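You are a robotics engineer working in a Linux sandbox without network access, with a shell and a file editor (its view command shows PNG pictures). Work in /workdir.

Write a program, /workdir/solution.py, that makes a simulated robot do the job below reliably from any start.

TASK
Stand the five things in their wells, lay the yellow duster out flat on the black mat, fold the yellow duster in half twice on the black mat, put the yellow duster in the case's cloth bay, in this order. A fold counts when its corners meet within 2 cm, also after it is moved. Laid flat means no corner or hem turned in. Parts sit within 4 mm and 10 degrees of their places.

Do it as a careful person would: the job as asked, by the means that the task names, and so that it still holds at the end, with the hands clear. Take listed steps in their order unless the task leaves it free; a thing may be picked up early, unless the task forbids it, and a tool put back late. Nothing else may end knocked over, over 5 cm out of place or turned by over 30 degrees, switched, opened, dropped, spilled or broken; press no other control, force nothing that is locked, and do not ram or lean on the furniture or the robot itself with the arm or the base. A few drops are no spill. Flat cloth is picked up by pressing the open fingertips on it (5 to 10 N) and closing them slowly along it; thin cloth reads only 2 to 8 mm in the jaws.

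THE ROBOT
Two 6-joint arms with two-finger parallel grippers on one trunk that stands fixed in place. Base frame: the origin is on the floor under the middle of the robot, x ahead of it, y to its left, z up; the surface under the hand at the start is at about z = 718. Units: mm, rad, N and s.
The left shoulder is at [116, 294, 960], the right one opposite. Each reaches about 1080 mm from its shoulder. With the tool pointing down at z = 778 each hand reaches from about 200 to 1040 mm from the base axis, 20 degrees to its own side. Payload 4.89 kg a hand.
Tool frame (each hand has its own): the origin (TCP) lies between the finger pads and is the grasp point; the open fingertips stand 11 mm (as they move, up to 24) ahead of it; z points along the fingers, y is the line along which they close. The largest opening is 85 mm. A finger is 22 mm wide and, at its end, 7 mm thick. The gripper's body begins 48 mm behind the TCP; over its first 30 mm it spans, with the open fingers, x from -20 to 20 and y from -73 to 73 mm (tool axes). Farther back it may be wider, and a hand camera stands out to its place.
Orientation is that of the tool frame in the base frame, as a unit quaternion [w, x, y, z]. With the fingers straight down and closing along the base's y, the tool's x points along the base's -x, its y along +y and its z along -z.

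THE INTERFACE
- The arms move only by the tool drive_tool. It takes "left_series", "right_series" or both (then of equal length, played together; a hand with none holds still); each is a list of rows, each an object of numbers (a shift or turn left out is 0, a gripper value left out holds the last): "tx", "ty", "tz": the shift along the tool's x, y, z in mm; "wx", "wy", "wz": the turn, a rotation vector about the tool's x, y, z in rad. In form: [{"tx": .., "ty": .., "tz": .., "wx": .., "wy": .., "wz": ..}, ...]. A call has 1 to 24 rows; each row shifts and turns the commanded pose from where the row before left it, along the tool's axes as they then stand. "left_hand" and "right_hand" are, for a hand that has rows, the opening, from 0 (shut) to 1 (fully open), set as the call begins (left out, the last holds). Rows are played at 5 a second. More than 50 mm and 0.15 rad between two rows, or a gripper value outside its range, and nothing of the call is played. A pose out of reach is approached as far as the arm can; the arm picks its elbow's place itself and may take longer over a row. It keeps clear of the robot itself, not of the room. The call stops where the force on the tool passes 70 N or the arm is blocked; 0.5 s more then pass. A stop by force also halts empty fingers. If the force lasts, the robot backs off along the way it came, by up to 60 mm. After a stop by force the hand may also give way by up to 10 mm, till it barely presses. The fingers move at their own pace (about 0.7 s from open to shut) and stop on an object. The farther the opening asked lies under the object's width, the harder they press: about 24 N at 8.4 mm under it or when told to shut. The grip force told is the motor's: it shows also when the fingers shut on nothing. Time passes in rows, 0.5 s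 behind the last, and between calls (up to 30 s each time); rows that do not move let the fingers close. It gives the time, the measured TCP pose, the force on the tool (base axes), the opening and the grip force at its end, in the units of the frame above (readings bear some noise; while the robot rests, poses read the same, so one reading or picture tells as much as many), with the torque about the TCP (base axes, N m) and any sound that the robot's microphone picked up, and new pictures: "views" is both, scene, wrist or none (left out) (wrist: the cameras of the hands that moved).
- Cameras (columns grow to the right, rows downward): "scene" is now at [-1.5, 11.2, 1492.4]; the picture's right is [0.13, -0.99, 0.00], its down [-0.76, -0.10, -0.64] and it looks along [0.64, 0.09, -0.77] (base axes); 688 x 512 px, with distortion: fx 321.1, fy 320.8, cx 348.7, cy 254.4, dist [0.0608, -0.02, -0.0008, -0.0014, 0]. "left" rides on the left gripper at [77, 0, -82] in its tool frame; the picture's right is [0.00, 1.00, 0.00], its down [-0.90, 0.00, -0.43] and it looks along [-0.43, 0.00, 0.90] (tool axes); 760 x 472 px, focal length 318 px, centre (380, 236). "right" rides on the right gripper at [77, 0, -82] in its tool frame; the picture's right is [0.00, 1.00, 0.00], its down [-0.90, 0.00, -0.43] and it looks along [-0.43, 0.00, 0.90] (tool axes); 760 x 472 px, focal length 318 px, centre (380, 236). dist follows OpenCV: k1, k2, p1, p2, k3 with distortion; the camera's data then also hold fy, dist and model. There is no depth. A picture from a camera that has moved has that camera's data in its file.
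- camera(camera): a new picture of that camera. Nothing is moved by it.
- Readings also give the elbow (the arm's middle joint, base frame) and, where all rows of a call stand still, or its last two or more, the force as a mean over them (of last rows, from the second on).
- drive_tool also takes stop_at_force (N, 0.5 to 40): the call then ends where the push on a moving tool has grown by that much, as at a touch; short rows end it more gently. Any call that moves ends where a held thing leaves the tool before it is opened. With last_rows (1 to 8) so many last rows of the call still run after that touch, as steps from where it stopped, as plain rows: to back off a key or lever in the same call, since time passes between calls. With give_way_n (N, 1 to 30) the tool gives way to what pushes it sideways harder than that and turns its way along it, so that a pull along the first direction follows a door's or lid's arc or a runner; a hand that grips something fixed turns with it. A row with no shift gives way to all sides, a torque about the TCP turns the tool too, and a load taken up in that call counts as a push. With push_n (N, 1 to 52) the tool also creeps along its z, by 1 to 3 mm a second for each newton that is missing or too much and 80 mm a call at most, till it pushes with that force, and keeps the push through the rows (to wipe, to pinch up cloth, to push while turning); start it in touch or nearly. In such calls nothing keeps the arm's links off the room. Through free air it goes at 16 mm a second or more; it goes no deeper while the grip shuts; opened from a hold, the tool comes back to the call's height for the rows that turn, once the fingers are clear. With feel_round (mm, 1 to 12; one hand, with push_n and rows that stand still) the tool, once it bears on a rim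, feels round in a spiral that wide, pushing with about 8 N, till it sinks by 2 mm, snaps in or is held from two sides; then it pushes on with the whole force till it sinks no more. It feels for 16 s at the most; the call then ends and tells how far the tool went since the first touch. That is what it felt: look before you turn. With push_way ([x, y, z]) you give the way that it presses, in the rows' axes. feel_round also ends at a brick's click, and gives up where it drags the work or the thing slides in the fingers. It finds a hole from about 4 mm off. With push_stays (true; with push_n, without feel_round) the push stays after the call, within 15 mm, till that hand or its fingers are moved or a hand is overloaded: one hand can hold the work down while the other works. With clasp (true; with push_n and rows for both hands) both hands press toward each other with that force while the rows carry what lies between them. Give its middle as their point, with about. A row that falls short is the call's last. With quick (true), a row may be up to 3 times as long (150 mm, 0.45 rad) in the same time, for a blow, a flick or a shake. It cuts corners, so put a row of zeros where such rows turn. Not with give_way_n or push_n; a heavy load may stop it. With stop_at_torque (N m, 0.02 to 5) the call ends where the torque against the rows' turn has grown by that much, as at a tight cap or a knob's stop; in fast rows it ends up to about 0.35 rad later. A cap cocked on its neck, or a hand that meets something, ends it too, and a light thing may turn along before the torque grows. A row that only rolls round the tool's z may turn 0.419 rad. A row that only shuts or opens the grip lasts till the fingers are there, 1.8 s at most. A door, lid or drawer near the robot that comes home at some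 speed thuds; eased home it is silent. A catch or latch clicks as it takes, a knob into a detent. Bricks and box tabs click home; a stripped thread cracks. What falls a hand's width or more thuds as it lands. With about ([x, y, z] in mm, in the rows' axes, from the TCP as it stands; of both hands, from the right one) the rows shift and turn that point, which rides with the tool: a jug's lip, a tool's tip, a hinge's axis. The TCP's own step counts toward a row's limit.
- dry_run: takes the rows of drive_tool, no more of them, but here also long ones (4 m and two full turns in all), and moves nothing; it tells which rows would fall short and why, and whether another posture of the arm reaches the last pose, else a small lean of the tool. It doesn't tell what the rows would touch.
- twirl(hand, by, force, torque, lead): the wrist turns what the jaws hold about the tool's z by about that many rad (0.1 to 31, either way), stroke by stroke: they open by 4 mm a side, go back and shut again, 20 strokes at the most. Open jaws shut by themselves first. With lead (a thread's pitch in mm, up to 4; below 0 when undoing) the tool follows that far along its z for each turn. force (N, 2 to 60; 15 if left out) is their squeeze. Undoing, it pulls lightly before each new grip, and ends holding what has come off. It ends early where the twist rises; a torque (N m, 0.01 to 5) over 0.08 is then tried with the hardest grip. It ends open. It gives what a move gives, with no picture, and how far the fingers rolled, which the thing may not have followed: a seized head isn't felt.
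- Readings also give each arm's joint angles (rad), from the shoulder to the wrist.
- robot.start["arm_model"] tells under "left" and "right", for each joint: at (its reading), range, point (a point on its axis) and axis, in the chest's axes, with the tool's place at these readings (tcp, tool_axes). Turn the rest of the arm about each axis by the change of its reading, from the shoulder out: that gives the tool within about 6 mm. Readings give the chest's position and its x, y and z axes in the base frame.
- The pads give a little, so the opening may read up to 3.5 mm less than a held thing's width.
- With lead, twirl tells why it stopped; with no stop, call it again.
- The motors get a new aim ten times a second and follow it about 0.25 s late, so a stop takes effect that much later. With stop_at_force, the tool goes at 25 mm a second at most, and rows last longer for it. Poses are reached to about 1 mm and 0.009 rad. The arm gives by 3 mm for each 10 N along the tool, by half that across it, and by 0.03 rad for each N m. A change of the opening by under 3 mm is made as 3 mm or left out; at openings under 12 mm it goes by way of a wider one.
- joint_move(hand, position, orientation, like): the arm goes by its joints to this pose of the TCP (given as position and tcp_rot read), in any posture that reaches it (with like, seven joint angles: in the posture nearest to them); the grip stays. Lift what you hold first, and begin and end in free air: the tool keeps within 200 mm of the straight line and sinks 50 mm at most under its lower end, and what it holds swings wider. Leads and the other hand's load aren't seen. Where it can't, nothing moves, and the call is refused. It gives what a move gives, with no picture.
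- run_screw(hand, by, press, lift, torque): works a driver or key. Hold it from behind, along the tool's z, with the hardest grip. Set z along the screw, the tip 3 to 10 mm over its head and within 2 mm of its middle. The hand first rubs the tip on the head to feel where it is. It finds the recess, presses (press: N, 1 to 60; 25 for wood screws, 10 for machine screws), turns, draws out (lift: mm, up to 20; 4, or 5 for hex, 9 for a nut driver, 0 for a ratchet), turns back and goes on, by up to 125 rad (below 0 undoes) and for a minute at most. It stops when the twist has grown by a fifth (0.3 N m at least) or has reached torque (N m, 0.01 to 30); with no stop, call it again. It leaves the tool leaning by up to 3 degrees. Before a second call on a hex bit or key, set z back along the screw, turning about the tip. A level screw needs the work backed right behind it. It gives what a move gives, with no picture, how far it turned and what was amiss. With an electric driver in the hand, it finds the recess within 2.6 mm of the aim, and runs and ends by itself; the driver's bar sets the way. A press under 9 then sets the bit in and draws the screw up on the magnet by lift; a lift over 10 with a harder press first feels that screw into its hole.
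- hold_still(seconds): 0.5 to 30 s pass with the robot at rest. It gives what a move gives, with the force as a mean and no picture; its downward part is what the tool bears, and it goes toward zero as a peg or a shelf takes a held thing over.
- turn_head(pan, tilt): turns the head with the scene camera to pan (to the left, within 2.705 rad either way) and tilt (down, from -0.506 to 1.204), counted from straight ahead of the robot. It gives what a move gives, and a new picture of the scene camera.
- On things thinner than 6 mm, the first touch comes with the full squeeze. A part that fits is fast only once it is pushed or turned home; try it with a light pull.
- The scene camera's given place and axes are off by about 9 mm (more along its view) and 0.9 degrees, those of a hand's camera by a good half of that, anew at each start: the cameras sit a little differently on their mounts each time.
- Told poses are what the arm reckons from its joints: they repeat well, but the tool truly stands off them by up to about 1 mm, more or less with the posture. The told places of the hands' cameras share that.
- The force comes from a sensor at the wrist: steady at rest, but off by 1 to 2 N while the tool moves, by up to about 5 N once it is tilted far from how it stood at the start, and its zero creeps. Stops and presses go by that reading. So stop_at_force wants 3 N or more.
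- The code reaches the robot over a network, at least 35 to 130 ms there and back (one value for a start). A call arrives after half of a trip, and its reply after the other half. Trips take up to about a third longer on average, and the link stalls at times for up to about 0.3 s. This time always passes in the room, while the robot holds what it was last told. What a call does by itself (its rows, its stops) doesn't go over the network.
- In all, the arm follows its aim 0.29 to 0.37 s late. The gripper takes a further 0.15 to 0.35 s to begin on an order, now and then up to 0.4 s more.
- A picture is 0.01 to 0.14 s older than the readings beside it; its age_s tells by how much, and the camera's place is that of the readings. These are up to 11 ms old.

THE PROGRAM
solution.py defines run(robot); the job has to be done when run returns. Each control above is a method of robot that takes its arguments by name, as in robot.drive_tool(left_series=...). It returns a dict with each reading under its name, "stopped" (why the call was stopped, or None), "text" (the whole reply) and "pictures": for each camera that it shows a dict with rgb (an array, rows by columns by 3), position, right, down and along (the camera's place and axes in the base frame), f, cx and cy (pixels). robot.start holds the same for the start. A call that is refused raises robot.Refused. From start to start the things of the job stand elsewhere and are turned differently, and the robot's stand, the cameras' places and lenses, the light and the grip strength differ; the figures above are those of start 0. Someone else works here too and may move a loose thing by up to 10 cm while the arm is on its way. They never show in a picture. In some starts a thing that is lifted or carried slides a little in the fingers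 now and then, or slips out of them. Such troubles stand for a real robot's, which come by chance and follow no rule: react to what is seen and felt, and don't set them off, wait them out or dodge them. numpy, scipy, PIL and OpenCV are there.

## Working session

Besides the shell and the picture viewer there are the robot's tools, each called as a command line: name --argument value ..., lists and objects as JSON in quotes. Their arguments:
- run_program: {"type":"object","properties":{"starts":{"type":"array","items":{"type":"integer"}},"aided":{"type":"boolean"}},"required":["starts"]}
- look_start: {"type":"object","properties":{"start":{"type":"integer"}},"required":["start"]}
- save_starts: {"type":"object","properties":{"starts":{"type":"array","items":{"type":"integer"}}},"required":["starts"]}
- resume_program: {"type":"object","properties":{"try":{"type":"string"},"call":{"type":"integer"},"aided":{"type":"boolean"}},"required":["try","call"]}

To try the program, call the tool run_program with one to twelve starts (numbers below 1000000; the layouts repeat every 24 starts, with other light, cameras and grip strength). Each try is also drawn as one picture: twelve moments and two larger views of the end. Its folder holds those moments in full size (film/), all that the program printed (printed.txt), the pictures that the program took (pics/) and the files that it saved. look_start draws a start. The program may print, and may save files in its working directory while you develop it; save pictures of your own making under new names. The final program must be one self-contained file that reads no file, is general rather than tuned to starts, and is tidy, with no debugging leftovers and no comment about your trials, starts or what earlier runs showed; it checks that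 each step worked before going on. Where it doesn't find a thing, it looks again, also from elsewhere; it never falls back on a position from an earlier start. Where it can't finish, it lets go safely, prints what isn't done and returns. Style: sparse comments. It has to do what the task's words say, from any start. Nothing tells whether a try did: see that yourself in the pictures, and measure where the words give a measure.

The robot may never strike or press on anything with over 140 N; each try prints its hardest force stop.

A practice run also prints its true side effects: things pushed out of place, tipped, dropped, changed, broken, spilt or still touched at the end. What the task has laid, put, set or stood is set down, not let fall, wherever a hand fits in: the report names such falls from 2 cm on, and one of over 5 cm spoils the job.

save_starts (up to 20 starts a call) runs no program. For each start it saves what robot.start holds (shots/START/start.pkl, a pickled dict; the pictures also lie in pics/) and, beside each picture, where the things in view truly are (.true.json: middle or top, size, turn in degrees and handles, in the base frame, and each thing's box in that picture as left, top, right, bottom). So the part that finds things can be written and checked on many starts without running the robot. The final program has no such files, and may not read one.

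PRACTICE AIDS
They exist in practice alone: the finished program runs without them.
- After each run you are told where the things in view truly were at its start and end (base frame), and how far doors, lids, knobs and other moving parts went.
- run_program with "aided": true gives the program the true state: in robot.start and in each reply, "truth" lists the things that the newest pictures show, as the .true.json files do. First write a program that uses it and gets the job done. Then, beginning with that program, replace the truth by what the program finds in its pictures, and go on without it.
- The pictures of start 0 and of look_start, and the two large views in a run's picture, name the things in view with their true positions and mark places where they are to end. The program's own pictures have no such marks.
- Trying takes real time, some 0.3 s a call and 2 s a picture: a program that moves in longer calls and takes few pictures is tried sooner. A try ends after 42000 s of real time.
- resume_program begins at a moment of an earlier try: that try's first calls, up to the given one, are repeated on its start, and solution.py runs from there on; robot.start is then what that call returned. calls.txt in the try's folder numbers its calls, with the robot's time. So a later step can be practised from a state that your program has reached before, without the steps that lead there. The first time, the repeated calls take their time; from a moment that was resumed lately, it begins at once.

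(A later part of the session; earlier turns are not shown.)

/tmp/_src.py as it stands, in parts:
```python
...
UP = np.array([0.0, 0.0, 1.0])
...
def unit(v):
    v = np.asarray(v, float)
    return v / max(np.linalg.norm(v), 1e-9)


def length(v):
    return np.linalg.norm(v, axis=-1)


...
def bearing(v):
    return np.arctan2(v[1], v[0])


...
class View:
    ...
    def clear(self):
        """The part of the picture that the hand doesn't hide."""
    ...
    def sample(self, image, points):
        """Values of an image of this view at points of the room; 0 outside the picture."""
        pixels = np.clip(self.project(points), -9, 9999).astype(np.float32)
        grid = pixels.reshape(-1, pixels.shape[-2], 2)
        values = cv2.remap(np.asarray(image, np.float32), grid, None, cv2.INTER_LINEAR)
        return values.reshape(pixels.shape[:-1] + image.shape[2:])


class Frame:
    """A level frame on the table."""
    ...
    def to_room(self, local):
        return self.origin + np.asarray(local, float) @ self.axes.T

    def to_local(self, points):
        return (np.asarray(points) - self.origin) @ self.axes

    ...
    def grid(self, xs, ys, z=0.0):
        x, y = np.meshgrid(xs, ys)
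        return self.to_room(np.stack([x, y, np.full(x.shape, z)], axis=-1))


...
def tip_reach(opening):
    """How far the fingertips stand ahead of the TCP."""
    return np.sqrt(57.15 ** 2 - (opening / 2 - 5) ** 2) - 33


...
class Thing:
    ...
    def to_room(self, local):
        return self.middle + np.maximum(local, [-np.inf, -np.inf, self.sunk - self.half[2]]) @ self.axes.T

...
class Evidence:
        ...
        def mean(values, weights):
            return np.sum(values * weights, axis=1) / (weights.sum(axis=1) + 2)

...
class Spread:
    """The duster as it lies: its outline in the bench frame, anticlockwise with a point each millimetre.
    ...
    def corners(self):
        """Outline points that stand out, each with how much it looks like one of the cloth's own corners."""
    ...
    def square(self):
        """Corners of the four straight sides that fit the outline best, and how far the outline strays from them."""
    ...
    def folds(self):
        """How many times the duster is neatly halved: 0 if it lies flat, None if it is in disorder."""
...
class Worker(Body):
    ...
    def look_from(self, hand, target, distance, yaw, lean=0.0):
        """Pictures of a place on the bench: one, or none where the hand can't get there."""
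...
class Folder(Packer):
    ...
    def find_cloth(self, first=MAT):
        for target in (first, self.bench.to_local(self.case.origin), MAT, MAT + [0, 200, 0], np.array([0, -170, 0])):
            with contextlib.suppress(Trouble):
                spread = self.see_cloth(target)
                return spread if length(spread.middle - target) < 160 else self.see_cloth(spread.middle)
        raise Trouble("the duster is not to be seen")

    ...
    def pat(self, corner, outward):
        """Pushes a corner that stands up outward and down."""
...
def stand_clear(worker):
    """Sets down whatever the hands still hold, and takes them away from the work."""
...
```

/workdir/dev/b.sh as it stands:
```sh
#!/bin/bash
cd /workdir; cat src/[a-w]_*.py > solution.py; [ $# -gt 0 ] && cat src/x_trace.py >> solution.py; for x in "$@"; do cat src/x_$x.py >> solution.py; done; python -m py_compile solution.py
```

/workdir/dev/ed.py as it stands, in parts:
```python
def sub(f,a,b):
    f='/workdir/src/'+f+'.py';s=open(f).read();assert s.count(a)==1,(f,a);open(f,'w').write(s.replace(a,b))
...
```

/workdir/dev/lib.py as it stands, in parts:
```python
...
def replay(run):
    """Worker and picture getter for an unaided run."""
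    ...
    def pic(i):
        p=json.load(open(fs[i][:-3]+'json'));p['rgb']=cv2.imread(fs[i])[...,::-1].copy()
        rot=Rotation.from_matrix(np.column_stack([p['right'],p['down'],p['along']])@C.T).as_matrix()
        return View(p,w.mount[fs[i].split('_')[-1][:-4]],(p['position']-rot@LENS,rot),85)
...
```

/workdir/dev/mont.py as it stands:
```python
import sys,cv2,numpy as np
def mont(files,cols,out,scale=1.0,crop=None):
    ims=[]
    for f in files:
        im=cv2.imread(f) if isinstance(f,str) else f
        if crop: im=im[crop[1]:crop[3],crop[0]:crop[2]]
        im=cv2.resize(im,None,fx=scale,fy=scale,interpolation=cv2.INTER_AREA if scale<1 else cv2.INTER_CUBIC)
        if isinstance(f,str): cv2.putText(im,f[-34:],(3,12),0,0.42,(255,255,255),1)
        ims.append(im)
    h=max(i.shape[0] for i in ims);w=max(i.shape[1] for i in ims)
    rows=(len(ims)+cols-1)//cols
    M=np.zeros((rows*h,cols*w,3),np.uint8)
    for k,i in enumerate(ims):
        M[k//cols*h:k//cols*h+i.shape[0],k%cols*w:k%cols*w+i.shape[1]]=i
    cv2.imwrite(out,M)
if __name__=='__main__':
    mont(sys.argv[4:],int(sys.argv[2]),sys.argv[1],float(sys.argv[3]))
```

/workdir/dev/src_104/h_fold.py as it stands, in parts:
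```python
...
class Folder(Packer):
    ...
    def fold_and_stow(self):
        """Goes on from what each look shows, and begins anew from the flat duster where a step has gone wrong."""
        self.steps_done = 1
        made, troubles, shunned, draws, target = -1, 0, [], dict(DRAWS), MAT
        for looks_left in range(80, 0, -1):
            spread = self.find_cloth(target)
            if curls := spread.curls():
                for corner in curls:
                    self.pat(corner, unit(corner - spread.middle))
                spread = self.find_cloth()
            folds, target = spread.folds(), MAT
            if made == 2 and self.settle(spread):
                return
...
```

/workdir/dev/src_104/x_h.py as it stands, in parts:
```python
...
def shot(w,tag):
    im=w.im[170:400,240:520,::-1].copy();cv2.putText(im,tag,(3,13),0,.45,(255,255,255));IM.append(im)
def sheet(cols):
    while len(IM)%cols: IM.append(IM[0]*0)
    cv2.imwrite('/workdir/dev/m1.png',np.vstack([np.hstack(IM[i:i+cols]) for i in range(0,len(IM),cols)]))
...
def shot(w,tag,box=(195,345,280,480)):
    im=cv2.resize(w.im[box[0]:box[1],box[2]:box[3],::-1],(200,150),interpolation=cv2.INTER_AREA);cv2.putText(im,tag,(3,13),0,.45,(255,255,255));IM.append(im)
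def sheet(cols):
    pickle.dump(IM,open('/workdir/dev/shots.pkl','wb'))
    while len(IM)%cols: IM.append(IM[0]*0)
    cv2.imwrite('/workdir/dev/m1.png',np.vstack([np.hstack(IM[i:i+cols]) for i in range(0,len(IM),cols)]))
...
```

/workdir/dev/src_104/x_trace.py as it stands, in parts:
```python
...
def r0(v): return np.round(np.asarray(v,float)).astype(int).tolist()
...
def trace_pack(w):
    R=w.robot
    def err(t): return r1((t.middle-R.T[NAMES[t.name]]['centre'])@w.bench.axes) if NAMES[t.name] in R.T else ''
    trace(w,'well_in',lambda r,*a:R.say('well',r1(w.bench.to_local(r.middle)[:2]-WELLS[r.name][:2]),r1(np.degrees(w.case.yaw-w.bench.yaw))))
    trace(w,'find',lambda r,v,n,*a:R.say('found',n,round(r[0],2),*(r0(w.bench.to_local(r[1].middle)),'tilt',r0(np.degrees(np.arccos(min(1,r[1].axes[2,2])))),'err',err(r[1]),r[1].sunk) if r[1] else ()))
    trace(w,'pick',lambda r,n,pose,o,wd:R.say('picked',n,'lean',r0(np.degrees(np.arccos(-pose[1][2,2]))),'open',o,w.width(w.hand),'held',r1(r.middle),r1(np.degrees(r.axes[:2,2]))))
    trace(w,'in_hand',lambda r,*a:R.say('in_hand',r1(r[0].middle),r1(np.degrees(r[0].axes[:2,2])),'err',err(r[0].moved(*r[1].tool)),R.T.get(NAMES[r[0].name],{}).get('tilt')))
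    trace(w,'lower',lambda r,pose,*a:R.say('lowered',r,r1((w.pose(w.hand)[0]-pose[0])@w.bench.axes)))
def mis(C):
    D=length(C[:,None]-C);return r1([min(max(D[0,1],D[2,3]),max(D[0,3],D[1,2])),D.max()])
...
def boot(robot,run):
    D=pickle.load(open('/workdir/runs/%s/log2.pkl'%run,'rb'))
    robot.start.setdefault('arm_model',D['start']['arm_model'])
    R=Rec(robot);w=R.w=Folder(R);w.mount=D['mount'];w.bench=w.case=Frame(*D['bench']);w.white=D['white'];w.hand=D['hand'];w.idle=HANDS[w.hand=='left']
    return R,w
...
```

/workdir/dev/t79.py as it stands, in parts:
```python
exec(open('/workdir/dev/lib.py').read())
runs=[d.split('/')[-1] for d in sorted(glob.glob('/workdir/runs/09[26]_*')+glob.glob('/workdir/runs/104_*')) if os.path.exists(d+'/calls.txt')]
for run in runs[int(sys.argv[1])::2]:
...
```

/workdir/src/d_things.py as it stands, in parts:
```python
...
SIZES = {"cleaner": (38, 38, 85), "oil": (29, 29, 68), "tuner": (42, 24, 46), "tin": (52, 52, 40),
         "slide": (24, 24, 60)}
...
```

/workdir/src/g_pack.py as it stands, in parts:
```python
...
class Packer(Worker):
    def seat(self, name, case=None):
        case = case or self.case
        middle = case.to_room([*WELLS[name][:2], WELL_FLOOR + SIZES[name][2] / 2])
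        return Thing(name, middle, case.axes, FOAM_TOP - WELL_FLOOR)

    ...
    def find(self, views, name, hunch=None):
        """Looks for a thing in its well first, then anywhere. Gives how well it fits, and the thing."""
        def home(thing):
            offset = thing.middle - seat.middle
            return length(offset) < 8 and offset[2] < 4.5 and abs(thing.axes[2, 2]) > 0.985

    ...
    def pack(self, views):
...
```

```bash
cd /workdir && cat src/x_h.py src/x_r.py dev/mkcal.py src/x_trace.py; cat dev/which; grep -n camera runs/104_start5027/calls.txt | sed -n 34,40p; cat dev/ct.sh
```

```text
def corners(w):
    r=w.robot.camera(camera='left');w.im=r['pictures']['left']['rgb'];return w.bench.to_local(w.robot.T['yellow duster']['own_corners'])
def press(w,h,spot,rot,o,push):
    p=w.bench.to_room(at_height(spot,tip_reach(o)+3))
    w.travel(h,p+UP*40,rot,grip=o);w.follow({h:[(p+UP*12,rot),(p+UP*5,rot),(p+UP*2,rot)]},step=20);w.jaws({h:o},rows=4,push_n=push)
def up(w,h): w.move(h,w.pose(h)[0]+UP*50,step=15)
IM=[]
def shot(w,tag):
    im=w.im[170:400,240:520,::-1].copy();cv2.putText(im,tag,(3,13),0,.45,(255,255,255));IM.append(im)
def sheet(cols):
    while len(IM)%cols: IM.append(IM[0]*0)
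    cv2.imwrite('/workdir/dev/m1.png',np.vstack([np.hstack(IM[i:i+cols]) for i in range(0,len(IM),cols)]))
import os
def job():
    q=open('/workdir/dev/which').read().strip().split('\n');open('/workdir/dev/which','w').write('\n'.join(q[1:]));print(q[0]);run,rest=q[0].split(None,1);return run,eval(rest)
IM=pickle.load(open('/workdir/dev/shots.pkl','rb')) if os.path.exists('/workdir/dev/shots.pkl') else []
def shot(w,tag,box=(195,345,280,480)):
    im=cv2.resize(w.im[box[0]:box[1],box[2]:box[3],::-1],(200,150),interpolation=cv2.INTER_AREA);cv2.putText(im,tag,(3,13),0,.45,(255,255,255));IM.append(im)
def sheet(cols):
    pickle.dump(IM,open('/workdir/dev/shots.pkl','wb'))
    while len(IM)%cols: IM.append(IM[0]*0)
    cv2.imwrite('/workdir/dev/m1.png',np.vstack([np.hstack(IM[i:i+cols]) for i in range(0,len(IM),cols)]))
def result(w,mid):
    w.park('right');w.look_from('left',mid,230,np.pi/2+.6,0.2);C=corners(w);shot(w,'M%.0f'%mis(C)[1],(56,416,140,620));print('END',r0(C),mis(C))
def slide(w,frm,a0,to,a1,o=60):
    h='left';press(w,h,frm,facing(w.bench.yaw+a0),o,6);z=w.pose(h)[0][2]
    w.move(h,at_height(w.bench.to_room(to),z),facing(w.bench.yaw+a1),step=12,swing=.1,push_n=6);up(w,h)
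def tip_pose(w,x,y,z,lean,splay,side,roll,o=0):
    rot=turn(UP*(w.bench.yaw+np.pi/2))@turn([lean,0,0])@turn([0,splay*side,0])@facing(np.pi*roll)
    n=w.bench.axes@[-np.cos(lean),0,np.sin(lean)]
    return w.bench.to_room([x,y,z])-rot[:,2]*tip_reach(o)+n*o/2,rot
def flip_paths(w,y,rows,inset=24):
    ob=w.obstacles();best=(-99,None)
    def opts(h,side):
        for splay,roll in itertools.product((0.35,0.5,0.65),(0,1)):
            P=[tip_pose(w,x,y+side*(79-inset),z,l,splay,side,roll,o) for x,z,l,o in rows];Q=[w.chain[h].solve(*p,margin=.05) for p in P]
            if all(q is not None and q[2]>.25 for q in Q) and np.abs(np.diff(Q,axis=0)).max()<1.5:
                B=[w.balls(h,*p,q,hand_balls(r[3])) for p,q,r in zip(P,Q,rows)]
                yield P,B,(splay,roll)
    for a,b in itertools.product(opts('left',-1),opts('right',1)):
        g=min(gap_between(*x) for x in zip(a[1],b[1]))
        if min(g,50)-10*(a[2][0]+b[2][0])>best[0]: best=(min(g,50)-10*(a[2][0]+b[2][0]),dict(left=a[0],right=b[0]),a[2],b[2],round(g))
    return best
def iron(w,spot,ang,steps=(25,42,56,68),push=4,h='left'):
    P=next(w.paths([(*spot[:2],27,ang+np.pi/2,0,0)]*2));h=list(P)[0]
    w.press(P,0)
    for o in steps: w.jaws({h:o},rows=3,push_n=push)
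    up(w,h)
def close(w,i,tag):
    C=corners(w);v=w.look_from('left',at_height(C[i],0),170,bearing(C[i]-C.mean(0))+np.pi/2,0.5) or w.look_from('left',at_height(C[i],0),170,bearing(C[i]-C.mean(0))-np.pi/2,0.3)
    C=corners(w);shot(w,tag+' z%.0f'%C[i,2],(120,330,240,520));print(tag,r0(C[i]),end='; ')
def stroke(w,c,u,pin,z=3.5,push=0):
    for hs,ya,yb in itertools.product((HANDS,HANDS[::-1]),(0,1,2,3),(1,-1)):
        a=(w.bench.to_room(at_height(pin,24)),facing(ya*np.pi/2));ub=w.bench.axes@u
        rot=turn(np.cross(UP,ub)*.2)@facing(bearing(ub)+yb*np.pi/2);B=[(w.bench.to_room(at_height(c+u*d,hh))-rot[:,2]*24,rot) for d,hh in((-40,50),(-40,z+1.4),(8,z+1.4),(30,z+1.4),(30,50))]
        qa=w.chain[hs[1]].solve(*a);qb=[w.chain[hs[0]].solve(*b) for b in B]
        if qa is not None and all(q is not None for q in qb) and gap_between(w.balls(hs[1],*a,qa,hand_balls(60)),w.balls(hs[0],*B[1],qb[1],hand_balls(0)))>40: break
    else: print('no reach');return
    w.send({hs[1]:(a[0]+UP*50,a[1]),hs[0]:B[0]},60);w.jaws({hs[0]:0})
    w.follow({hs[1]:[(a[0]+UP*6,a[1]),a,a]},step=15);w.jaws({hs[1]:60},rows=3,push_n=8,push_stays=True)
    w.follow({hs[0]:B[1:3]},step=10)
    if push: w.jaws({hs[0]:0},rows=10,push_n=push)
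    print('under',r0(corners(w)),w.force(hs[0]));w.follow({hs[0]:B[3:]},step=10);up(w,hs[1]);w.send({})
def pat(w,c,u,push=5,rows=((-22,12),(3,10),(8,4))):
    c=at_height(c,0);P=next(w.paths([(*(c+u*d)[:2],z+24.2,bearing(u)+np.pi/2,0,0) for d,z in((rows[0][0],60),*rows)]));h=list(P)[0]
    w.send({h:P[h][0]},0);w.follow({h:[q for q in P[h] for _ in(0,1)]},step=8);print('over',r0(corners(w)),end=' ');w.jaws({h:0},rows=4,push_n=push);print('under',r0(corners(w)));up(w,h);w.send({})
def run(robot):
    run,steps=job();R,w=boot(robot,run);w.things={k:w.seat(k) for k in SIZES}
    S=w.find_cloth(np.array([30.,0,0]));c=S.square()[0];corner=Frame(at_height(c[np.argmax(c @ heading(DIAGONAL))], BAY_FLOOR + 3), DIAGONAL)
    def see(tag):
        views=[view for yaw in (-0.8, 0.8, 0) for view in w.look_from(w.hand, corner.to_room([-20, 0, 0]), 170, DIAGONAL + np.pi + yaw, 0.42)]
        C=corners(w);shot(w,tag,(120,330,240,520));print(tag,round(corner_gap(views, w.bench.beyond(corner), w.white),1),mis(C)[1],r0(corner.to_local(C)))
    see('before')
    for dx,dz in steps:
        w.pat(corner.to_room([dx,0,dz]),heading(DIAGONAL));see('%g %g'%(dx,dz))
    sheet(6)
exec(open('/workdir/dev/lib.py').read())
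for run in sys.argv[1:]:
    w,pic=replay(run)
    pickle.dump(dict(mount=w.mount,bench=(w.bench.origin,w.bench.yaw),white=w.white,hand=w.hand,start={k:v for k,v in w.robot.start.items() if k!='pictures'}),open('/workdir/runs/%s/log2.pkl'%run,'wb'))
    print(run,[l.split()[0] for l in open('/workdir/runs/%s/calls.txt'%run) if 'camera' in l][-7:])


import pickle,time,traceback
NAMES={'cleaner':'gloss cleaner bottle','oil':'string oil bottle','tuner':'pocket tuner','tin':'fret paste tin','slide':'brass slide'}
def r1(v): return np.round(np.asarray(v,float),1).tolist()
def r0(v): return np.round(np.asarray(v,float)).astype(int).tolist()
class Rec:
    def __init__(s,r): s.r=r;s.log=[];s.T={};s.bal=[];s.n=0;s.f=open('trace.txt','w');s.t0=time.time()
    def __getattr__(s,k): return getattr(s.r,k)
    def say(s,*a): print(s.n,'t%.0f/%.0f'%(s.w.reading['time_s'],time.time()-s.t0),*a,file=s.f,flush=True)
    def camera(s,**k):
        r=s.r.camera(**k);s.n+=1;s.log.append({**s.w.reading,**r,'n':s.n})
        for t in r.get('truth',[]): s.T[t['name']]=t
        return r
    def drive_tool(s,**k):
        r=s.r.drive_tool(**k);s.n+=1
        if r['stopped'] or 'feel_round' in k: s.say('   STOP',('feel ' if 'feel_round' in k else '')+(r['stopped'] or 'none')[11:70],r1(np.subtract(r['left_position'],s.w.reading['left_position'])),r['left_force'],r['right_force'])
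        elif 'short' in r['text']: s.say('   SHORT',[l for l in r['text'].split('\n') if 'short' in l][0][:250])
        return r
    def save(s):
        w=s.w;pickle.dump(dict(log=s.log,mount=w.mount,bench=(w.bench.origin,w.bench.yaw),white=w.white,hand=w.hand,start={k:v for k,v in s.r.start.items()}),open('log2.pkl','wb'))
def trace(w,name,after):
    f=getattr(w,name)
    def g(*a,**k):
        try: r=f(*a,**k)
        except Trouble as e: w.robot.say('TROUBLE in',name,e);raise
        after(r,*a);return r
    setattr(w,name,g)
def trace_pack(w):
    R=w.robot
    def err(t): return r1((t.middle-R.T[NAMES[t.name]]['centre'])@w.bench.axes) if NAMES[t.name] in R.T else ''
    trace(w,'well_in',lambda r,*a:R.say('well',r1(w.bench.to_local(r.middle)[:2]-WELLS[r.name][:2]),r1(np.degrees(w.case.yaw-w.bench.yaw))))
    trace(w,'find',lambda r,v,n,*a:R.say('found',n,round(r[0],2),*(r0(w.bench.to_local(r[1].middle)),'tilt',r0(np.degrees(np.arccos(min(1,r[1].axes[2,2])))),'err',err(r[1]),r[1].sunk) if r[1] else ()))
    trace(w,'pick',lambda r,n,pose,o,wd:R.say('picked',n,'lean',r0(np.degrees(np.arccos(-pose[1][2,2]))),'open',o,w.width(w.hand),'held',r1(r.middle),r1(np.degrees(r.axes[:2,2]))))
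    trace(w,'in_hand',lambda r,*a:R.say('in_hand',r1(r[0].middle),r1(np.degrees(r[0].axes[:2,2])),'err',err(r[0].moved(*r[1].tool)),R.T.get(NAMES[r[0].name],{}).get('tilt')))
    trace(w,'lower',lambda r,pose,*a:R.say('lowered',r,r1((w.pose(w.hand)[0]-pose[0])@w.bench.axes)))
def mis(C):
    D=length(C[:,None]-C);return r1([min(max(D[0,1],D[2,3]),max(D[0,3],D[1,2])),D.max()])
def trace_cloth(w):
    R=w.robot;R.k=0;w.chosen=None
    def seen(S,*a):
        d=R.T.get('yellow duster');R.k+=1
        for r in R.log: r.setdefault('k',R.k)
        R.say('cloth',R.k,S.folds(),'area %.3f stray %.1f'%(S.share,S.square()[1]),r0(length(S.square()[0]-np.roll(S.square()[0],1,0))),d and (r0(w.bench.to_local(d['own_corners'])-MAT),d['lies_open'],r0(d['top_z']-w.bench.origin[2]),mis(np.array(d['own_corners']))))
    for r in R.log: r['k']=0
    trace(w,'see_cloth',seen)
    def pinched(r,P,*a): R.say('pinch',[(h[0],r0(w.bench.to_local(w.pose(h)[0])-MAT),w.width(h)) for h in P])
    jw=w.jaws
    def jaws(o,rows=1,**k):
        r=jw(o,rows,**k)
        if rows==5 and 'push_n' in k: pinched(0,o)
        return r
    w.jaws=jaws
    def clamped(P,*a): pinched(0,[w.hand]);R.say('carry splay',round(np.degrees(w.track.yaw)),r0(np.degrees(np.arcsin(P[0][1][:,2]@w.bench.axes@w.track.axes[:,1]))))
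    trace(w,'clamp',clamped)
    trace(w,'far_end_shift',lambda r:R.say('carry aimed',r1(r@w.bench.axes@w.track.axes[:,0]),'yellow duster' in R.T and r0(w.track.to_local(w.bench.to_local(R.T['yellow duster']['own_corners'])))))
    for n in('send',): trace(w,n,lambda *a:0)
    trace(w,'shake_out',lambda r,*a:R.say('draw',round(np.degrees(bearing(w.gathered))),1));trace(w,'pat',lambda r,S:r and R.say('fold pat%d'%len(S.curls())));[trace(w,n,lambda r,S,*a,n=n:R.say('fold',n,*a)) for n in('fold','fold_again','stow')]
    trace(w,'carry',lambda r,P,*a:R.say('carry',[(h[0],r0(w.bench.to_local(w.pose(h)[0])-MAT),r0(max(np.degrees(np.arccos(min(1,-q[2,2]))) for p,q in P[h]))) for h in P]))
def boot(robot,run):
    D=pickle.load(open('/workdir/runs/%s/log2.pkl'%run,'rb'))
    robot.start.setdefault('arm_model',D['start']['arm_model'])
    R=Rec(robot);w=R.w=Folder(R);w.mount=D['mount'];w.bench=w.case=Frame(*D['bench']);w.white=D['white'];w.hand=D['hand'];w.idle=HANDS[w.hand=='left']
    return R,w
def tc(w): return w.bench.to_local(w.robot.T['yellow duster']['own_corners'])*[1,1,0]
def closeups(w):
    def more(S,*a):
        if S.share<.56 and S.square()[1]<12 and (S.folds() or not on_mat(S.middle)):
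            w.robot.k+=.5;[w.look_from(w.hand,S.middle,230 if S.share<.4 else 300,np.pi/2+yaw,0.15) for yaw in(-2,0,2)*bool(on_mat(S.middle))*(S.share<.4)]
            if not on_mat(S.middle): c=max(S.square()[0],key=lambda c:c[0]-c[1]);[w.look_from(w.hand,c+[-15,15,20],170,np.radians(yaw),.42) for yaw in(90,135,180)]
            for r in w.robot.log: r.setdefault('k',w.robot.k)
            w.robot.k=int(w.robot.k)
    trace(w,'see_cloth',more)
159:159 375.0 s camera
166:166 392.4 s camera
174:174 416.9 s camera
177:177 420.9 s camera
181:181 429.0 s camera
184:184 434.6 s camera
187:187 440.0 s camera
#!/bin/bash
cd /workdir; for d in runs/$1; do echo; echo -n "${d#runs/}: "; python - $d <<'PY'
import sys,re,ast
on=False;last=''
for l in open(sys.argv[1]+'/trace.txt'):
    p=l.split(None,2)[2].strip();o=''
    if p.startswith('cloth'):
        on=True;m=re.match(r'cloth (\d+) (\S+) area (\S+) stray (\S+) (\[.*?\]) (.*)',p);T=ast.literal_eval(m[6]) or (0,0,0,(0,0));a=float(m[3])
        neat=m[2]!='None' or a>.93 or float(m[4])<14 or prev=='fold' if 'prev' in dir() else False
        o=' #%s:%d'%(m[1],a*100)+(('F%s s%.0f'%(m[2][0],float(m[4]))+(' z%s'%max(c[2] for c in T[0]) if a>.8 else ' M%.0f'%T[3][a<.33])) if neat else '')
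    elif p.startswith('pinch'): o=' <'+','.join(str(x[2]) for x in ast.literal_eval(p[6:]))+'>'
    elif p.startswith('draw'): o={'90':'N','180':'W','-90':'S','0':'E'}[p.split()[1]];o=o.lower() if p.split()[2]=='-1' else o
    elif p.startswith('fold'): o=p.split()[1].upper().replace('FOLD_','')
    elif p.startswith('carry aimed'): o=' aim'+p[12:].split(' [[')[0].replace(' ','')
    elif p.startswith('end'): o=' end '+l.split()[1]
    elif on and not p.startswith('carry'):
        if 'TROUBLE in send' in p and 'send' in last: break
        last+=p;o=' {%s %s}'%(l.split()[0],p[:70])
    prev=p.split()[0];print(o,end='')
PY
done
```

```bash
cd /workdir && grep -n "def home" -A14 src/g_pack.py && grep -n '"cleaner": \[\[' -A3 src/d_things.py
python dev/mkcal.py 104_start5027; sed -n 172,188p runs/104_start5027/calls.txt
cat > src/x_k.py <<'E'
def run(robot):
    run,steps=job();R,w=boot(robot,run);w.things={k:w.seat(k) for k in SIZES};trace_pack(w)
    w.pack(None);stand_clear(w)
E
echo "104_start5027 0" > dev/which; dev/b.sh h k
```

```text
100:        def home(thing):
101-            offset = thing.middle - seat.middle
102-            return length(offset) < 8 and offset[2] < 4.5 and abs(thing.axes[2, 2]) > 0.985
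103-
104-        seat = self.seat(name)
105-        evidence = self.evidence(views, name, seat)
106-        fits = [snap(evidence, Thing(name, seat.middle + UP * rise, seat.axes, seat.sunk - rise), (4, 3, 2, 1),
107-                     (3, 3, 3, 0.1, 0.1, 0.1)) for rise in (0, 6, 12, 18)]
108-        score, thing = max(((fitness(evidence, fit)[0], fit) for fit in fits), key=lambda pair: pair[0])
109-        if score < 0.47 or not home(thing):
110-            free = find_thing(self.evidence(views, name), name, self.bench, self.clearance, hunch)
111-            score, thing = free if free[0] > score + 0.05 * home(thing) else (score, thing)
112-        return score, seat if home(thing) else Thing(name, thing.middle, thing.axes)
113-
114-    def access(self, thing, grip, openings, obstacles, picking):
8:PROFILES = {"cleaner": [[(18.4, 1), (18.4, 68.7), (16.5, 70.3)], [(9.7, 70.3), (9.7, 85.5)]],
9-            "oil": [[(14.5, 1.3), (14.5, 53), (12.3, 55.3)], [(7.7, 55.3), (7.7, 68)]],
10-            "tin": [[(26, 1.5), (26, 34), (24.3, 39.7)]],
11-            "slide": [[(12, 0), (12, 60)]]}
104_start5027 ['384', '402', '405', '408', '415', '418', '421']
172 415.8 s drive_tool
173 416.8 s drive_tool
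174 416.9 s camera
175 419.8 s drive_tool
176 420.8 s drive_tool
177 420.9 s camera
178 422.5 s drive_tool
179 427.9 s drive_tool
180 428.9 s drive_tool
181 429.0 s camera
182 433.6 s drive_tool
183 434.5 s drive_tool
184 434.6 s camera
185 439.0 s drive_tool
186 439.9 s drive_tool
187 440.0 s camera
188 450.9 s drive_tool
```

resume_program --try "104_start5027" --call 173 --aided true

```text
start 5027: the program ran to its end; ended at 462 s after 27 calls; force stops 0; side effects: none; picture: runs/106_start5027/film.png
truly, at the start (base frame, mm): brass slide middle [801.0, 341.0, 745.0], turned 139.0 degrees; fret paste tin middle [794.0, 245.0, 747.0], turned -162.0 degrees; pocket tuner middle [627.0, 123.0, 750.0], turned -37.0 degrees; gloss cleaner bottle middle [745.0, 301.0, 757.0], turned -143.0 degrees; string oil bottle middle [866.0, 424.0, 741.0], turned 9.0 degrees; yellow duster middle [637.0, -133.0, 731.0], its own corners [[562.0, -153.0, 716.0], [644.0, -126.0, 721.0], [787.0, -113.0, 716.0], [596.0, -231.0, 716.0]], 32% lying open; black mat top [572.0, -159.0, 715.0], turned 42.0 degrees; case's cloth bay top [865.0, 61.0, 732.0], turned -138.0 degrees; coiled lead middle [830.0, -452.0, 1275.0], turned -138.0 degrees; care case job board middle [878.0, 151.0, 721.0], turned -138.0 degrees
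truly, at the end (base frame, mm): brass slide middle [964.0, 168.0, 769.0], turned 128.0 degrees; fret paste tin middle [1016.0, 215.0, 759.0], turned -125.0 degrees; pocket tuner middle [949.0, 243.0, 762.0], turned 42.0 degrees; gloss cleaner bottle middle [1069.0, 160.0, 781.0], turned -163.0 degrees; string oil bottle middle [1018.0, 112.0, 773.0], turned 174.0 degrees; yellow duster middle [637.0, -133.0, 731.0], its own corners [[562.0, -153.0, 716.0], [644.0, -126.0, 721.0], [787.0, -113.0, 716.0], [596.0, -231.0, 716.0]], 32% lying open; black mat top [572.0, -159.0, 715.0], turned 42.0 degrees; case's cloth bay top [864.0, 61.0, 732.0], turned -138.0 degrees; coiled lead middle [830.0, -586.0, 1125.0], turned -48.0 degrees; coiled lead middle [830.0, -452.0, 1275.0], turned -138.0 degrees; plectrum middle [721.0, 705.0, 754.0], turned -100.0 degrees; pick dish middle [734.0, 715.0, 760.0], turned 42.0 degrees
truly, parts that move: cassette winder crank turns from 0 (shut) to 360 (open) degrees: -0 at the start, -0 to -0 on the way, -0 at the end
104_start5027 0
```

```bash
cd /workdir && cat runs/106_start5027/trace.txt | cut -c1-170; dev/b.sh
```

```text
6 t423/6 found cleaner 0.65 [-218, 64, 66] tilt 0 err [-0.7, 0.3, -0.3] 18.5
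6 t423/6 found oil 0.74 [-148, 64, 58] tilt 0 err [-0.7, -0.7, -0.8] 18.5
6 t423/9 found tuner 0.79 [-189, -79, 57] tilt 18 err [-0.2, 0.1, 0.5] 0.0
6 t423/9 found tin 0.54 [-215, -13, 44] tilt 0 err [-0.6, -0.3, -0.8] 18.5
6 t423/9 found slide 0.62 [-144, -13, 54] tilt 0 err [0.1, 0.0, -0.8] 18.5
12 t438/22 picked tuner lean 6 open 50 24.5 held [7.3, -0.3, 25.6] [-23.0, -0.1]
15 t441/25 in_hand [7.3, 0.1, 26.1] [-20.2, 0.1] err [0.3, -0.5, -0.4] 1
15 t441/25 well [1.0, -0.6] 0.0
17 t445/30 lowered True [-0.4, 0.4, 0.5]
25 t456/39 found cleaner 0.64 [-218, 64, 66] tilt 0 err [-0.7, 0.3, -0.3] 18.5
25 t456/39 found oil 0.74 [-148, 64, 58] tilt 0 err [-0.7, -0.7, -0.8] 18.5
25 t456/39 found tuner 0.82 [-184, -79, 47] tilt 0 err [-0.3, -0.4, -0.8] 18.5
25 t456/39 found tin 0.54 [-215, -13, 44] tilt 0 err [-0.6, -0.3, -0.8] 18.5
25 t456/40 found slide 0.61 [-144, -13, 54] tilt 0 err [0.1, 0.0, -0.8] 18.5
```

```bash
cd /workdir && ls runs | sed -n '/^08[89]/,/^096/p' | tr '\n' ' '; for p in '089_*' '090_*' '091_*'; do bash dev/ct.sh "$p" 2>/dev/null | sed -E 's/ #[0-9.]+:[0-9]+( <[^>]*>[NWSEnwse]?)+//g' | cut -c1-420; done; grep -n "gaps092" dev/*.py | cut -c1-200
```

```text
088_start4006 088_start4009 088_start4011 088_start4012 088_start4013 088_start4014 089_start4012 089_start4015 089_start4016 089_start4017 089_start4018 089_start4019 090_start4017 091_start4020 091_start4021 091_start4022 091_start4023 091_start4024 091_start4025 091_start4026 091_start4027 091_start4028 091_start4029 091_start4030 091_start4031 092_start5000 092_start5001 092_start5002 092_start5003 092_start5004 092_start5005 092_start5006 092_start5007 092_start5008 092_start5009 092_start5010 092_start5011 094_start5008 095_start5003 095_start5008 096_start5012 
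089_start4012:  #6:87FN s13 z1 <1.9,2.6>N #7:99F0 s4 z9 <2.6,2.6>FOLD #8:51F1 s4 M10 #9:44FN s3 M10 <2.6> aim-3.5AGAIN #10:26F2 s8 M12TOW #12:23FN s6 M15 end t951/1678
089_start4015:  #4:99F0 s5 z7 <2.7,2.4>FOLD #5:51F1 s3 M6 #6:44FN s2 M5 <2.7> aim-1.5AGAIN #7:26F2 s4 M11TOW #9:24FN s16 M31 <2.4>N #15:62FN s12 M235 <2.4,2.4>S #16:99FN s10 z19PAT3 #17:100F0 s4 z15 <2.7,2.7>FOLD #18:51F1 s5 M5 {484 STOP row 3 (left hand): the held thing left the tool; the comman [-1.0} #19:44FN s5 M9 <3.2> aim6.5AGAIN #20:26FN s5 M64 <4.1>N end t1264/2421
089_start4016:  #6:97FN s11 z15PAT1 #7:98F0 s6 z12 <2.9,2.9>FOLD #8:53FN s27 M53 <2.3,2.3>S #9:99F0 s5 z12PAT1 #10:99F0 s5 z11 <2.9,2.3>FOLD #11:51F1 s4 M14 #12:44FN s4 M35 <2.9> aim-2.5AGAIN #13:26F2 s4 M18TOW #15:22FN s11 M40 end t956/1849
089_start4017:  #3:98F0 s7 z7 <2.9,2.3>FOLD #4:51F1 s3 M6 #5:44FN s2 M9 <2.9> aim-0.5AGAIN #6:26F2 s3 M11TOW #8:22FN s6 M19 end t603/1185
089_start4018:  #7:98F0 s8 z7 <3.2,2.8>FOLD #8:51F1 s5 M10 {334 SHORT left hand out of reach, approached as far as the arm can: row 8 } #9:44FN s4 M14 <4.4> aim-6.5AGAIN #10:26F2 s7 M14 {374 STOP row 3 (left hand): the held thing left the tool; the comman [-0.5}TOW #12:18FN s16 M26 <3.6>W #13:22 #15:24 #16:20FN s13 M32 <3.2>N end t1292/2355
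089_start4019:  #3:99F0 s3 z1 <3.3,3.0>FOLD #4:50F1 s3 M8 #5:44FN s2 M6 <3.3> aim-0.5AGAIN #6:26F2 s4 M19TOW #8:25F2 s9 M21 end t646/1246

090_start4017:  #1:26TOW

091_start4020:  #5:99F0 s3 z8 <2.4,2.4>FOLD #6:51F1 s4 M5 #7:44FN s2 M6 <2.4> aim-1.5AGAIN #8:26F2 s4 M10TOW #10:26F2 s6 M10 end t744/1347
091_start4021:  #4:94FN s15 z4PAT1 #5:96FN s14 z0 <2.4,2.4>N #6:99FN s10 z0 <2.4,2.4>W #7:99F0 s8 z1 <2.4,2.4>FOLD #8:51F1 s5 M12 #9:44FN s2 M10 <11.6> aim-24.5AGAIN #10:31FN s28 M186 <7.6>N #19:97FN s26 z5 <2.4,2.4>N #20:95FN s19 z1PAT1 #21:96FN s21 z1 <2.4,2.4>S #22:96FN s27 z4 <2.4,2.4>N #23:98FN s10 z24PAT3 #24:99F0 s5 z16 <2.4,2.4>FOLD end t1407/2419
091_start4022:  #3:98F0 s4 z0 <2.7,2.3>FOLD #4:51F1 s4 M5 #5:44FN s2 M4 <2.7> aim-4.5AGAIN #6:26F2 s3 M8TOW #8:25F2 s4 M10 end t686/1211
091_start4023:  #8:98F0 s7 z3PAT1 #9:98FN s11 z3 <2.4,2.4>S #10:98F0 s9 z6PAT1 #11:99FN s11 z6 <2.4,2.1>N #12:99F0 s6 z5PAT1 #13:99FN s12 z4 <2.1,1.8>W #14:99FN s12 z2PAT1 #15:99FN s13 z2 <2.4,2.4>N #16:101FN s10 z19PAT2 #17:101F0 s6 z18 <2.4,2.4>FOLD #18:52F1 s5 M17 #19:44FN s4 M18 <2.4> aim-10.5AGAIN #20:26F2 s4 M74TOW #22:29FN s25 M191 <3.1>W #23:34 #25:34 end t1669/2862
091_start4024:  #5:98F0 s9 z4 <3.2,3.2>FOLD #6:51F1 s2 M6 #7:44FN s2 M6 <3.6> aim-4.5AGAIN #8:26F2 s3 M15TOW #10:25F2 s4 M14 end t868/1517
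091_start4025:  #3:98FN s9 z5 <2.3,2.1>N #4:100F0 s2 z5 <2.9,2.3>FOLD #5:52F1 s4 M7 #6:44FN s2 M10 <2.9> aim-0.5AGAIN #7:26F2 s4 M13TOW #9:25F2 s6 M13 end t775/1346
091_start4026:  #6:100F0 s7 z10PAT1 #7:100F0 s7 z7 <2.9,2.4>FOLD #8:52F1 s4 M8 #9:44FN s3 M10 <2.9> aim-2.5AGAIN #10:26F2 s3 M14TOW #12:25F2 s4 M18 end t823/1503
091_start4027:  #8:91FN s5 z13 <2.4,2.4>N #9:100F0 s4 z11 <2.4,2.8>FOLD #10:52F1 s5 M6 #11:45FN s4 M8 <2.8> aim-7.5AGAIN #12:26F2 s6 M17TOW #14:26F2 s7 M14 end t947/1670
091_start4028:  #7:99F0 s3 z4 <3.0,3.0>FOLD #8:51F1 s4 M5 #9:44FN s3 M6 <3.3> aim-4.5AGAIN #10:26F2 s4 M12TOW #12:25F2 s5 M13 end t836/1535
091_start4029:  #4:98F0 s5 z14 <2.4,2.4>FOLD #5:50F1 s5 M10 #6:44FN s4 M10 <2.8> aim-3.5AGAIN #7:26F2 s5 M13TOW #9:25F2 s4 M11 end t729/1251
091_start4030:  #3:99F0 s4 z0 <2.5,2.5>FOLD #4:51F1 s5 M10 #5:44FN s6 M9 <2.8> aim7.5AGAIN #6:26F2 s8 M9TOW #8:24F2 s4 M13 end t646/1162
091_start4031:  #9:99F0 s8 z2 <2.3,2.3>FOLD #10:51F1 s4 M8 #11:44FN s2 M11 <2.3> aim-4.5AGAIN #12:27F2 s5 M10TOW #14:25F2 s4 M7 end t982/1736
dev/t50.py:12:pickle.dump(out,open('dev/gaps092.pkl','wb'))
```

```bash
cd /workdir && python dev/mkcal.py 104_start5035 && cat > src/x_m.py <<'E'
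def run(robot):
    run,steps=job();R,w=boot(robot,run);w.things={k:w.seat(k) for k in SIZES};IM.clear()
    def see(tag):
        S=w.find_cloth();C=corners(w);c=min(S.square()[0],key=lambda c:length(c-C.mean(0)));out=unit(c-S.middle)
        w.look_from(w.hand,c-out*20,170,bearing(out)+np.pi,0.42);corners(w);shot(w,tag,(90,360,200,560))
        print(tag,S.folds(),round(S.square()[1],1),np.sum(S.relief>1.3),mis(C)[1],r0(Frame(c,bearing(out)).to_local(C)));return c,out
    for k in range(2):
        c,out=see(str(k));w.pat(c-out*6+UP*6,out)
    see('end');sheet(3)
E
echo "104_start5035 0" > dev/which; dev/b.sh h m
```

```text
104_start5035 ['1513', '1530', '1533', '1536', '1544', '1547', '1550']
```

resume_program --try "104_start5035" --call 265 --aided true

```text
start 5035: the program ran to its end; ended at 753 s after 55 calls; force stops 0; side effects: none; picture: runs/107_start5035/film.png
truly, at the start (base frame, mm): brass slide middle [828.0, 182.0, 760.0], turned -76.0 degrees; fret paste tin middle [875.0, 287.0, 750.0], turned -55.0 degrees; pocket tuner middle [709.0, 140.0, 753.0], turned 137.0 degrees; gloss cleaner bottle middle [1013.0, 349.0, 761.0], turned -85.0 degrees; string oil bottle middle [697.0, 60.0, 764.0], turned 64.0 degrees; yellow duster middle [600.0, -179.0, 734.0], its own corners [[518.0, -243.0, 719.0], [579.0, -145.0, 719.0], [731.0, -124.0, 719.0], [604.0, -278.0, 719.0]], 32% lying open; black mat top [574.0, -197.0, 718.0], turned 39.0 degrees; case's cloth bay top [879.0, 7.0, 735.0], turned -141.0 degrees; coiled lead middle [808.0, -638.0, 1128.0], turned -51.0 degrees; coiled lead middle [815.0, -504.0, 1278.0], turned -141.0 degrees
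truly, at the end (base frame, mm): brass slide middle [984.0, 107.0, 772.0], turned -55.0 degrees; fret paste tin middle [1039.0, 152.0, 762.0], turned -66.0 degrees; gloss cleaner bottle middle [1090.0, 92.0, 784.0], turned -145.0 degrees; string oil bottle middle [1034.0, 50.0, 776.0], turned 75.0 degrees; yellow duster middle [516.0, -107.0, 722.0], its own corners [[623.0, -112.0, 719.0], [622.0, -107.0, 720.0], [617.0, -132.0, 730.0], [611.0, -127.0, 741.0]], 27% lying open; black mat top [574.0, -197.0, 718.0], turned 39.0 degrees; case's cloth bay top [879.0, 7.0, 735.0], turned -141.0 degrees; coiled lead middle [808.0, -638.0, 1128.0], turned -51.0 degrees; care case job board middle [897.0, 96.0, 724.0], turned -141.0 degrees; coiled lead middle [815.0, -504.0, 1278.0], turned -141.0 degrees; care case middle [933.0, 51.0, 746.0], turned -141.0 degrees
truly, parts that move: cassette winder crank turns from 0 (shut) to 360 (open) degrees: -0 at the start, -0 to -0 on the way, -0 at the end
104_start5035 0
0 None 10.4 2900 34.8 [[-7, 7, 2], [-9, 11, 4], [-11, -13, 13], [-22, -10, 29]]
1 2 10.4 2321 31.0 [[-7, 7, 2], [-9, 12, 3], [-11, -14, 13], [-18, -9, 24]]
end 2 10.5 2253 31.0 [[-7, 7, 2], [-9, 12, 3], [-11, -14, 13], [-18, -9, 24]]
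```

```bash
cd /workdir && dev/b.sh; cat > dev/t80.py <<'E'
exec(open('/workdir/dev/lib.py').read())
runs=[d.split('/')[-1] for d in sorted(glob.glob('/workdir/runs/09[26]_*')+glob.glob('/workdir/runs/10[134]_*')) if os.path.exists(d+'/calls.txt')]
out=[]
for run in runs[int(sys.argv[1])::2]:
    try: w,pic=replay(run)
    except Exception as e: continue
    fs=sorted([f for f in glob.glob('/workdir/runs/%s/pics/*.json'%run) if not f.split('/')[-1].startswith('000_') and 'true' not in f],key=lambda f:int(f.split('/')[-1].split('_')[0]));k=0
    for i in range(18,w.n-3):
        L=w.bench.to_local(json.load(open(fs[i]))['position'])
        if L[0]>150 and L[2]<300:
            v=pic(i);p,rot=v.tool;tip=w.bench.to_local(p+rot[:,2]*tip_reach(0))
            if abs(tip[2]-128)>5: continue
            z=rot[:,2]@w.bench.axes;y=rot[:,1]@w.bench.axes;front=abs(y[1])>.7
            V=[pic(j) for j in (i+1,i+2,i+3)];S=Spread(V,w.bench,w.white);c,st=S.square();k+=1
            lat=np.array([1,0,0]) if front else np.array([0,1,0]);side=np.sign((tip-S.middle)@lat)
            fr=Frame(w.bench.to_room(S.middle),w.bench.yaw+(-np.pi/2 if front else 0))
            im=V[1].sample(V[1].rgb,fr.grid(np.arange(-105,105,1.4),np.arange(105,-105,-1.4),4))[...,::-1].astype(np.uint8).copy()
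            tag='%s.%d %s %+.0f %s'%(run.split('start')[1],k,'F' if front else 'S',np.degrees(np.arcsin(z@lat*side)),S.folds())
            cv2.putText(im,tag,(2,11),0,.4,(255,255,255));out.append((front,np.degrees(np.arcsin(z@lat*side)),tag,im))
pickle.dump(out,open('/tmp/f%s.pkl'%sys.argv[1],'wb'))
E
python dev/t80.py 0 & python dev/t80.py 1; wait; python - <<'E'
import pickle,numpy as np,cv2
o=sorted(pickle.load(open('/tmp/f0.pkl','rb'))+pickle.load(open('/tmp/f1.pkl','rb')),key=lambda r:(r[0],round(r[1]/11),r[2]));ims=[r[3] for r in o];ims+=[ims[0]*0]*(-len(ims)%10);print(len(o))
cv2.imwrite('/workdir/dev/m1.png',np.vstack([np.hstack(ims[i:i+10]) for i in range(0,len(ims),10)]))
E
```

```text
54
```

View /workdir/dev/m1.png

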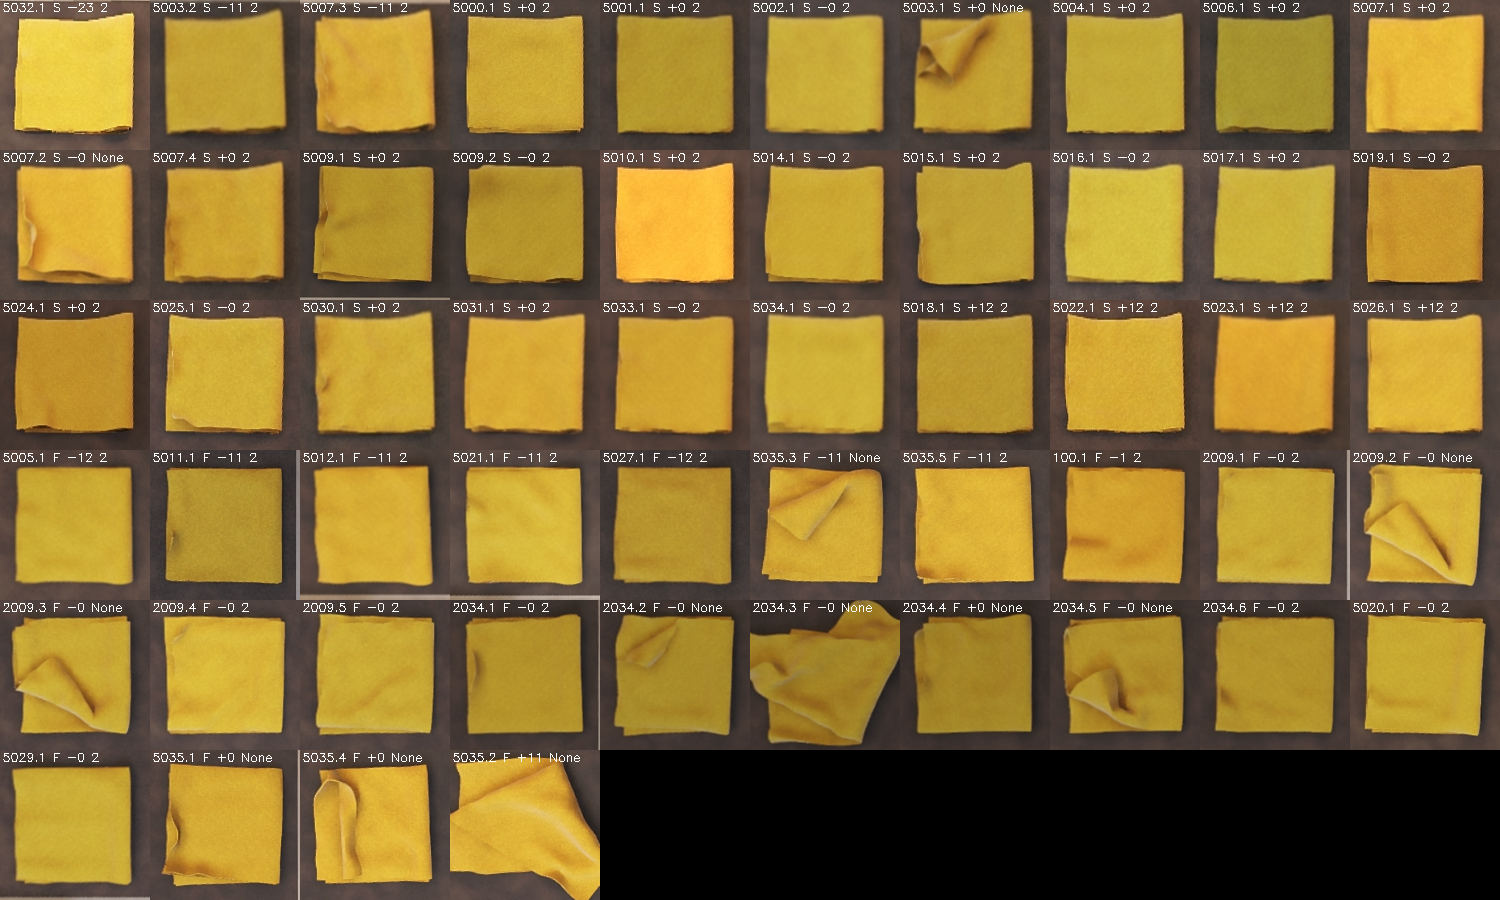

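```bash
cd /workdir && python - <<'E'
exec(open('dev/ed.py').read())
if 'range(80, 0, -1)' in open('src/h_fold.py').read(): sub('h_fold','range(80, 0, -1)','range(120, 0, -1)')
E
dev/b.sh; awk 'length>120' solution.py; grep -c "pickle\|/workdir" solution.py; rm -rf dev/src_108; cp -r src dev/src_108; cp solution.py dev/solution_108.py
```

```text
0
```

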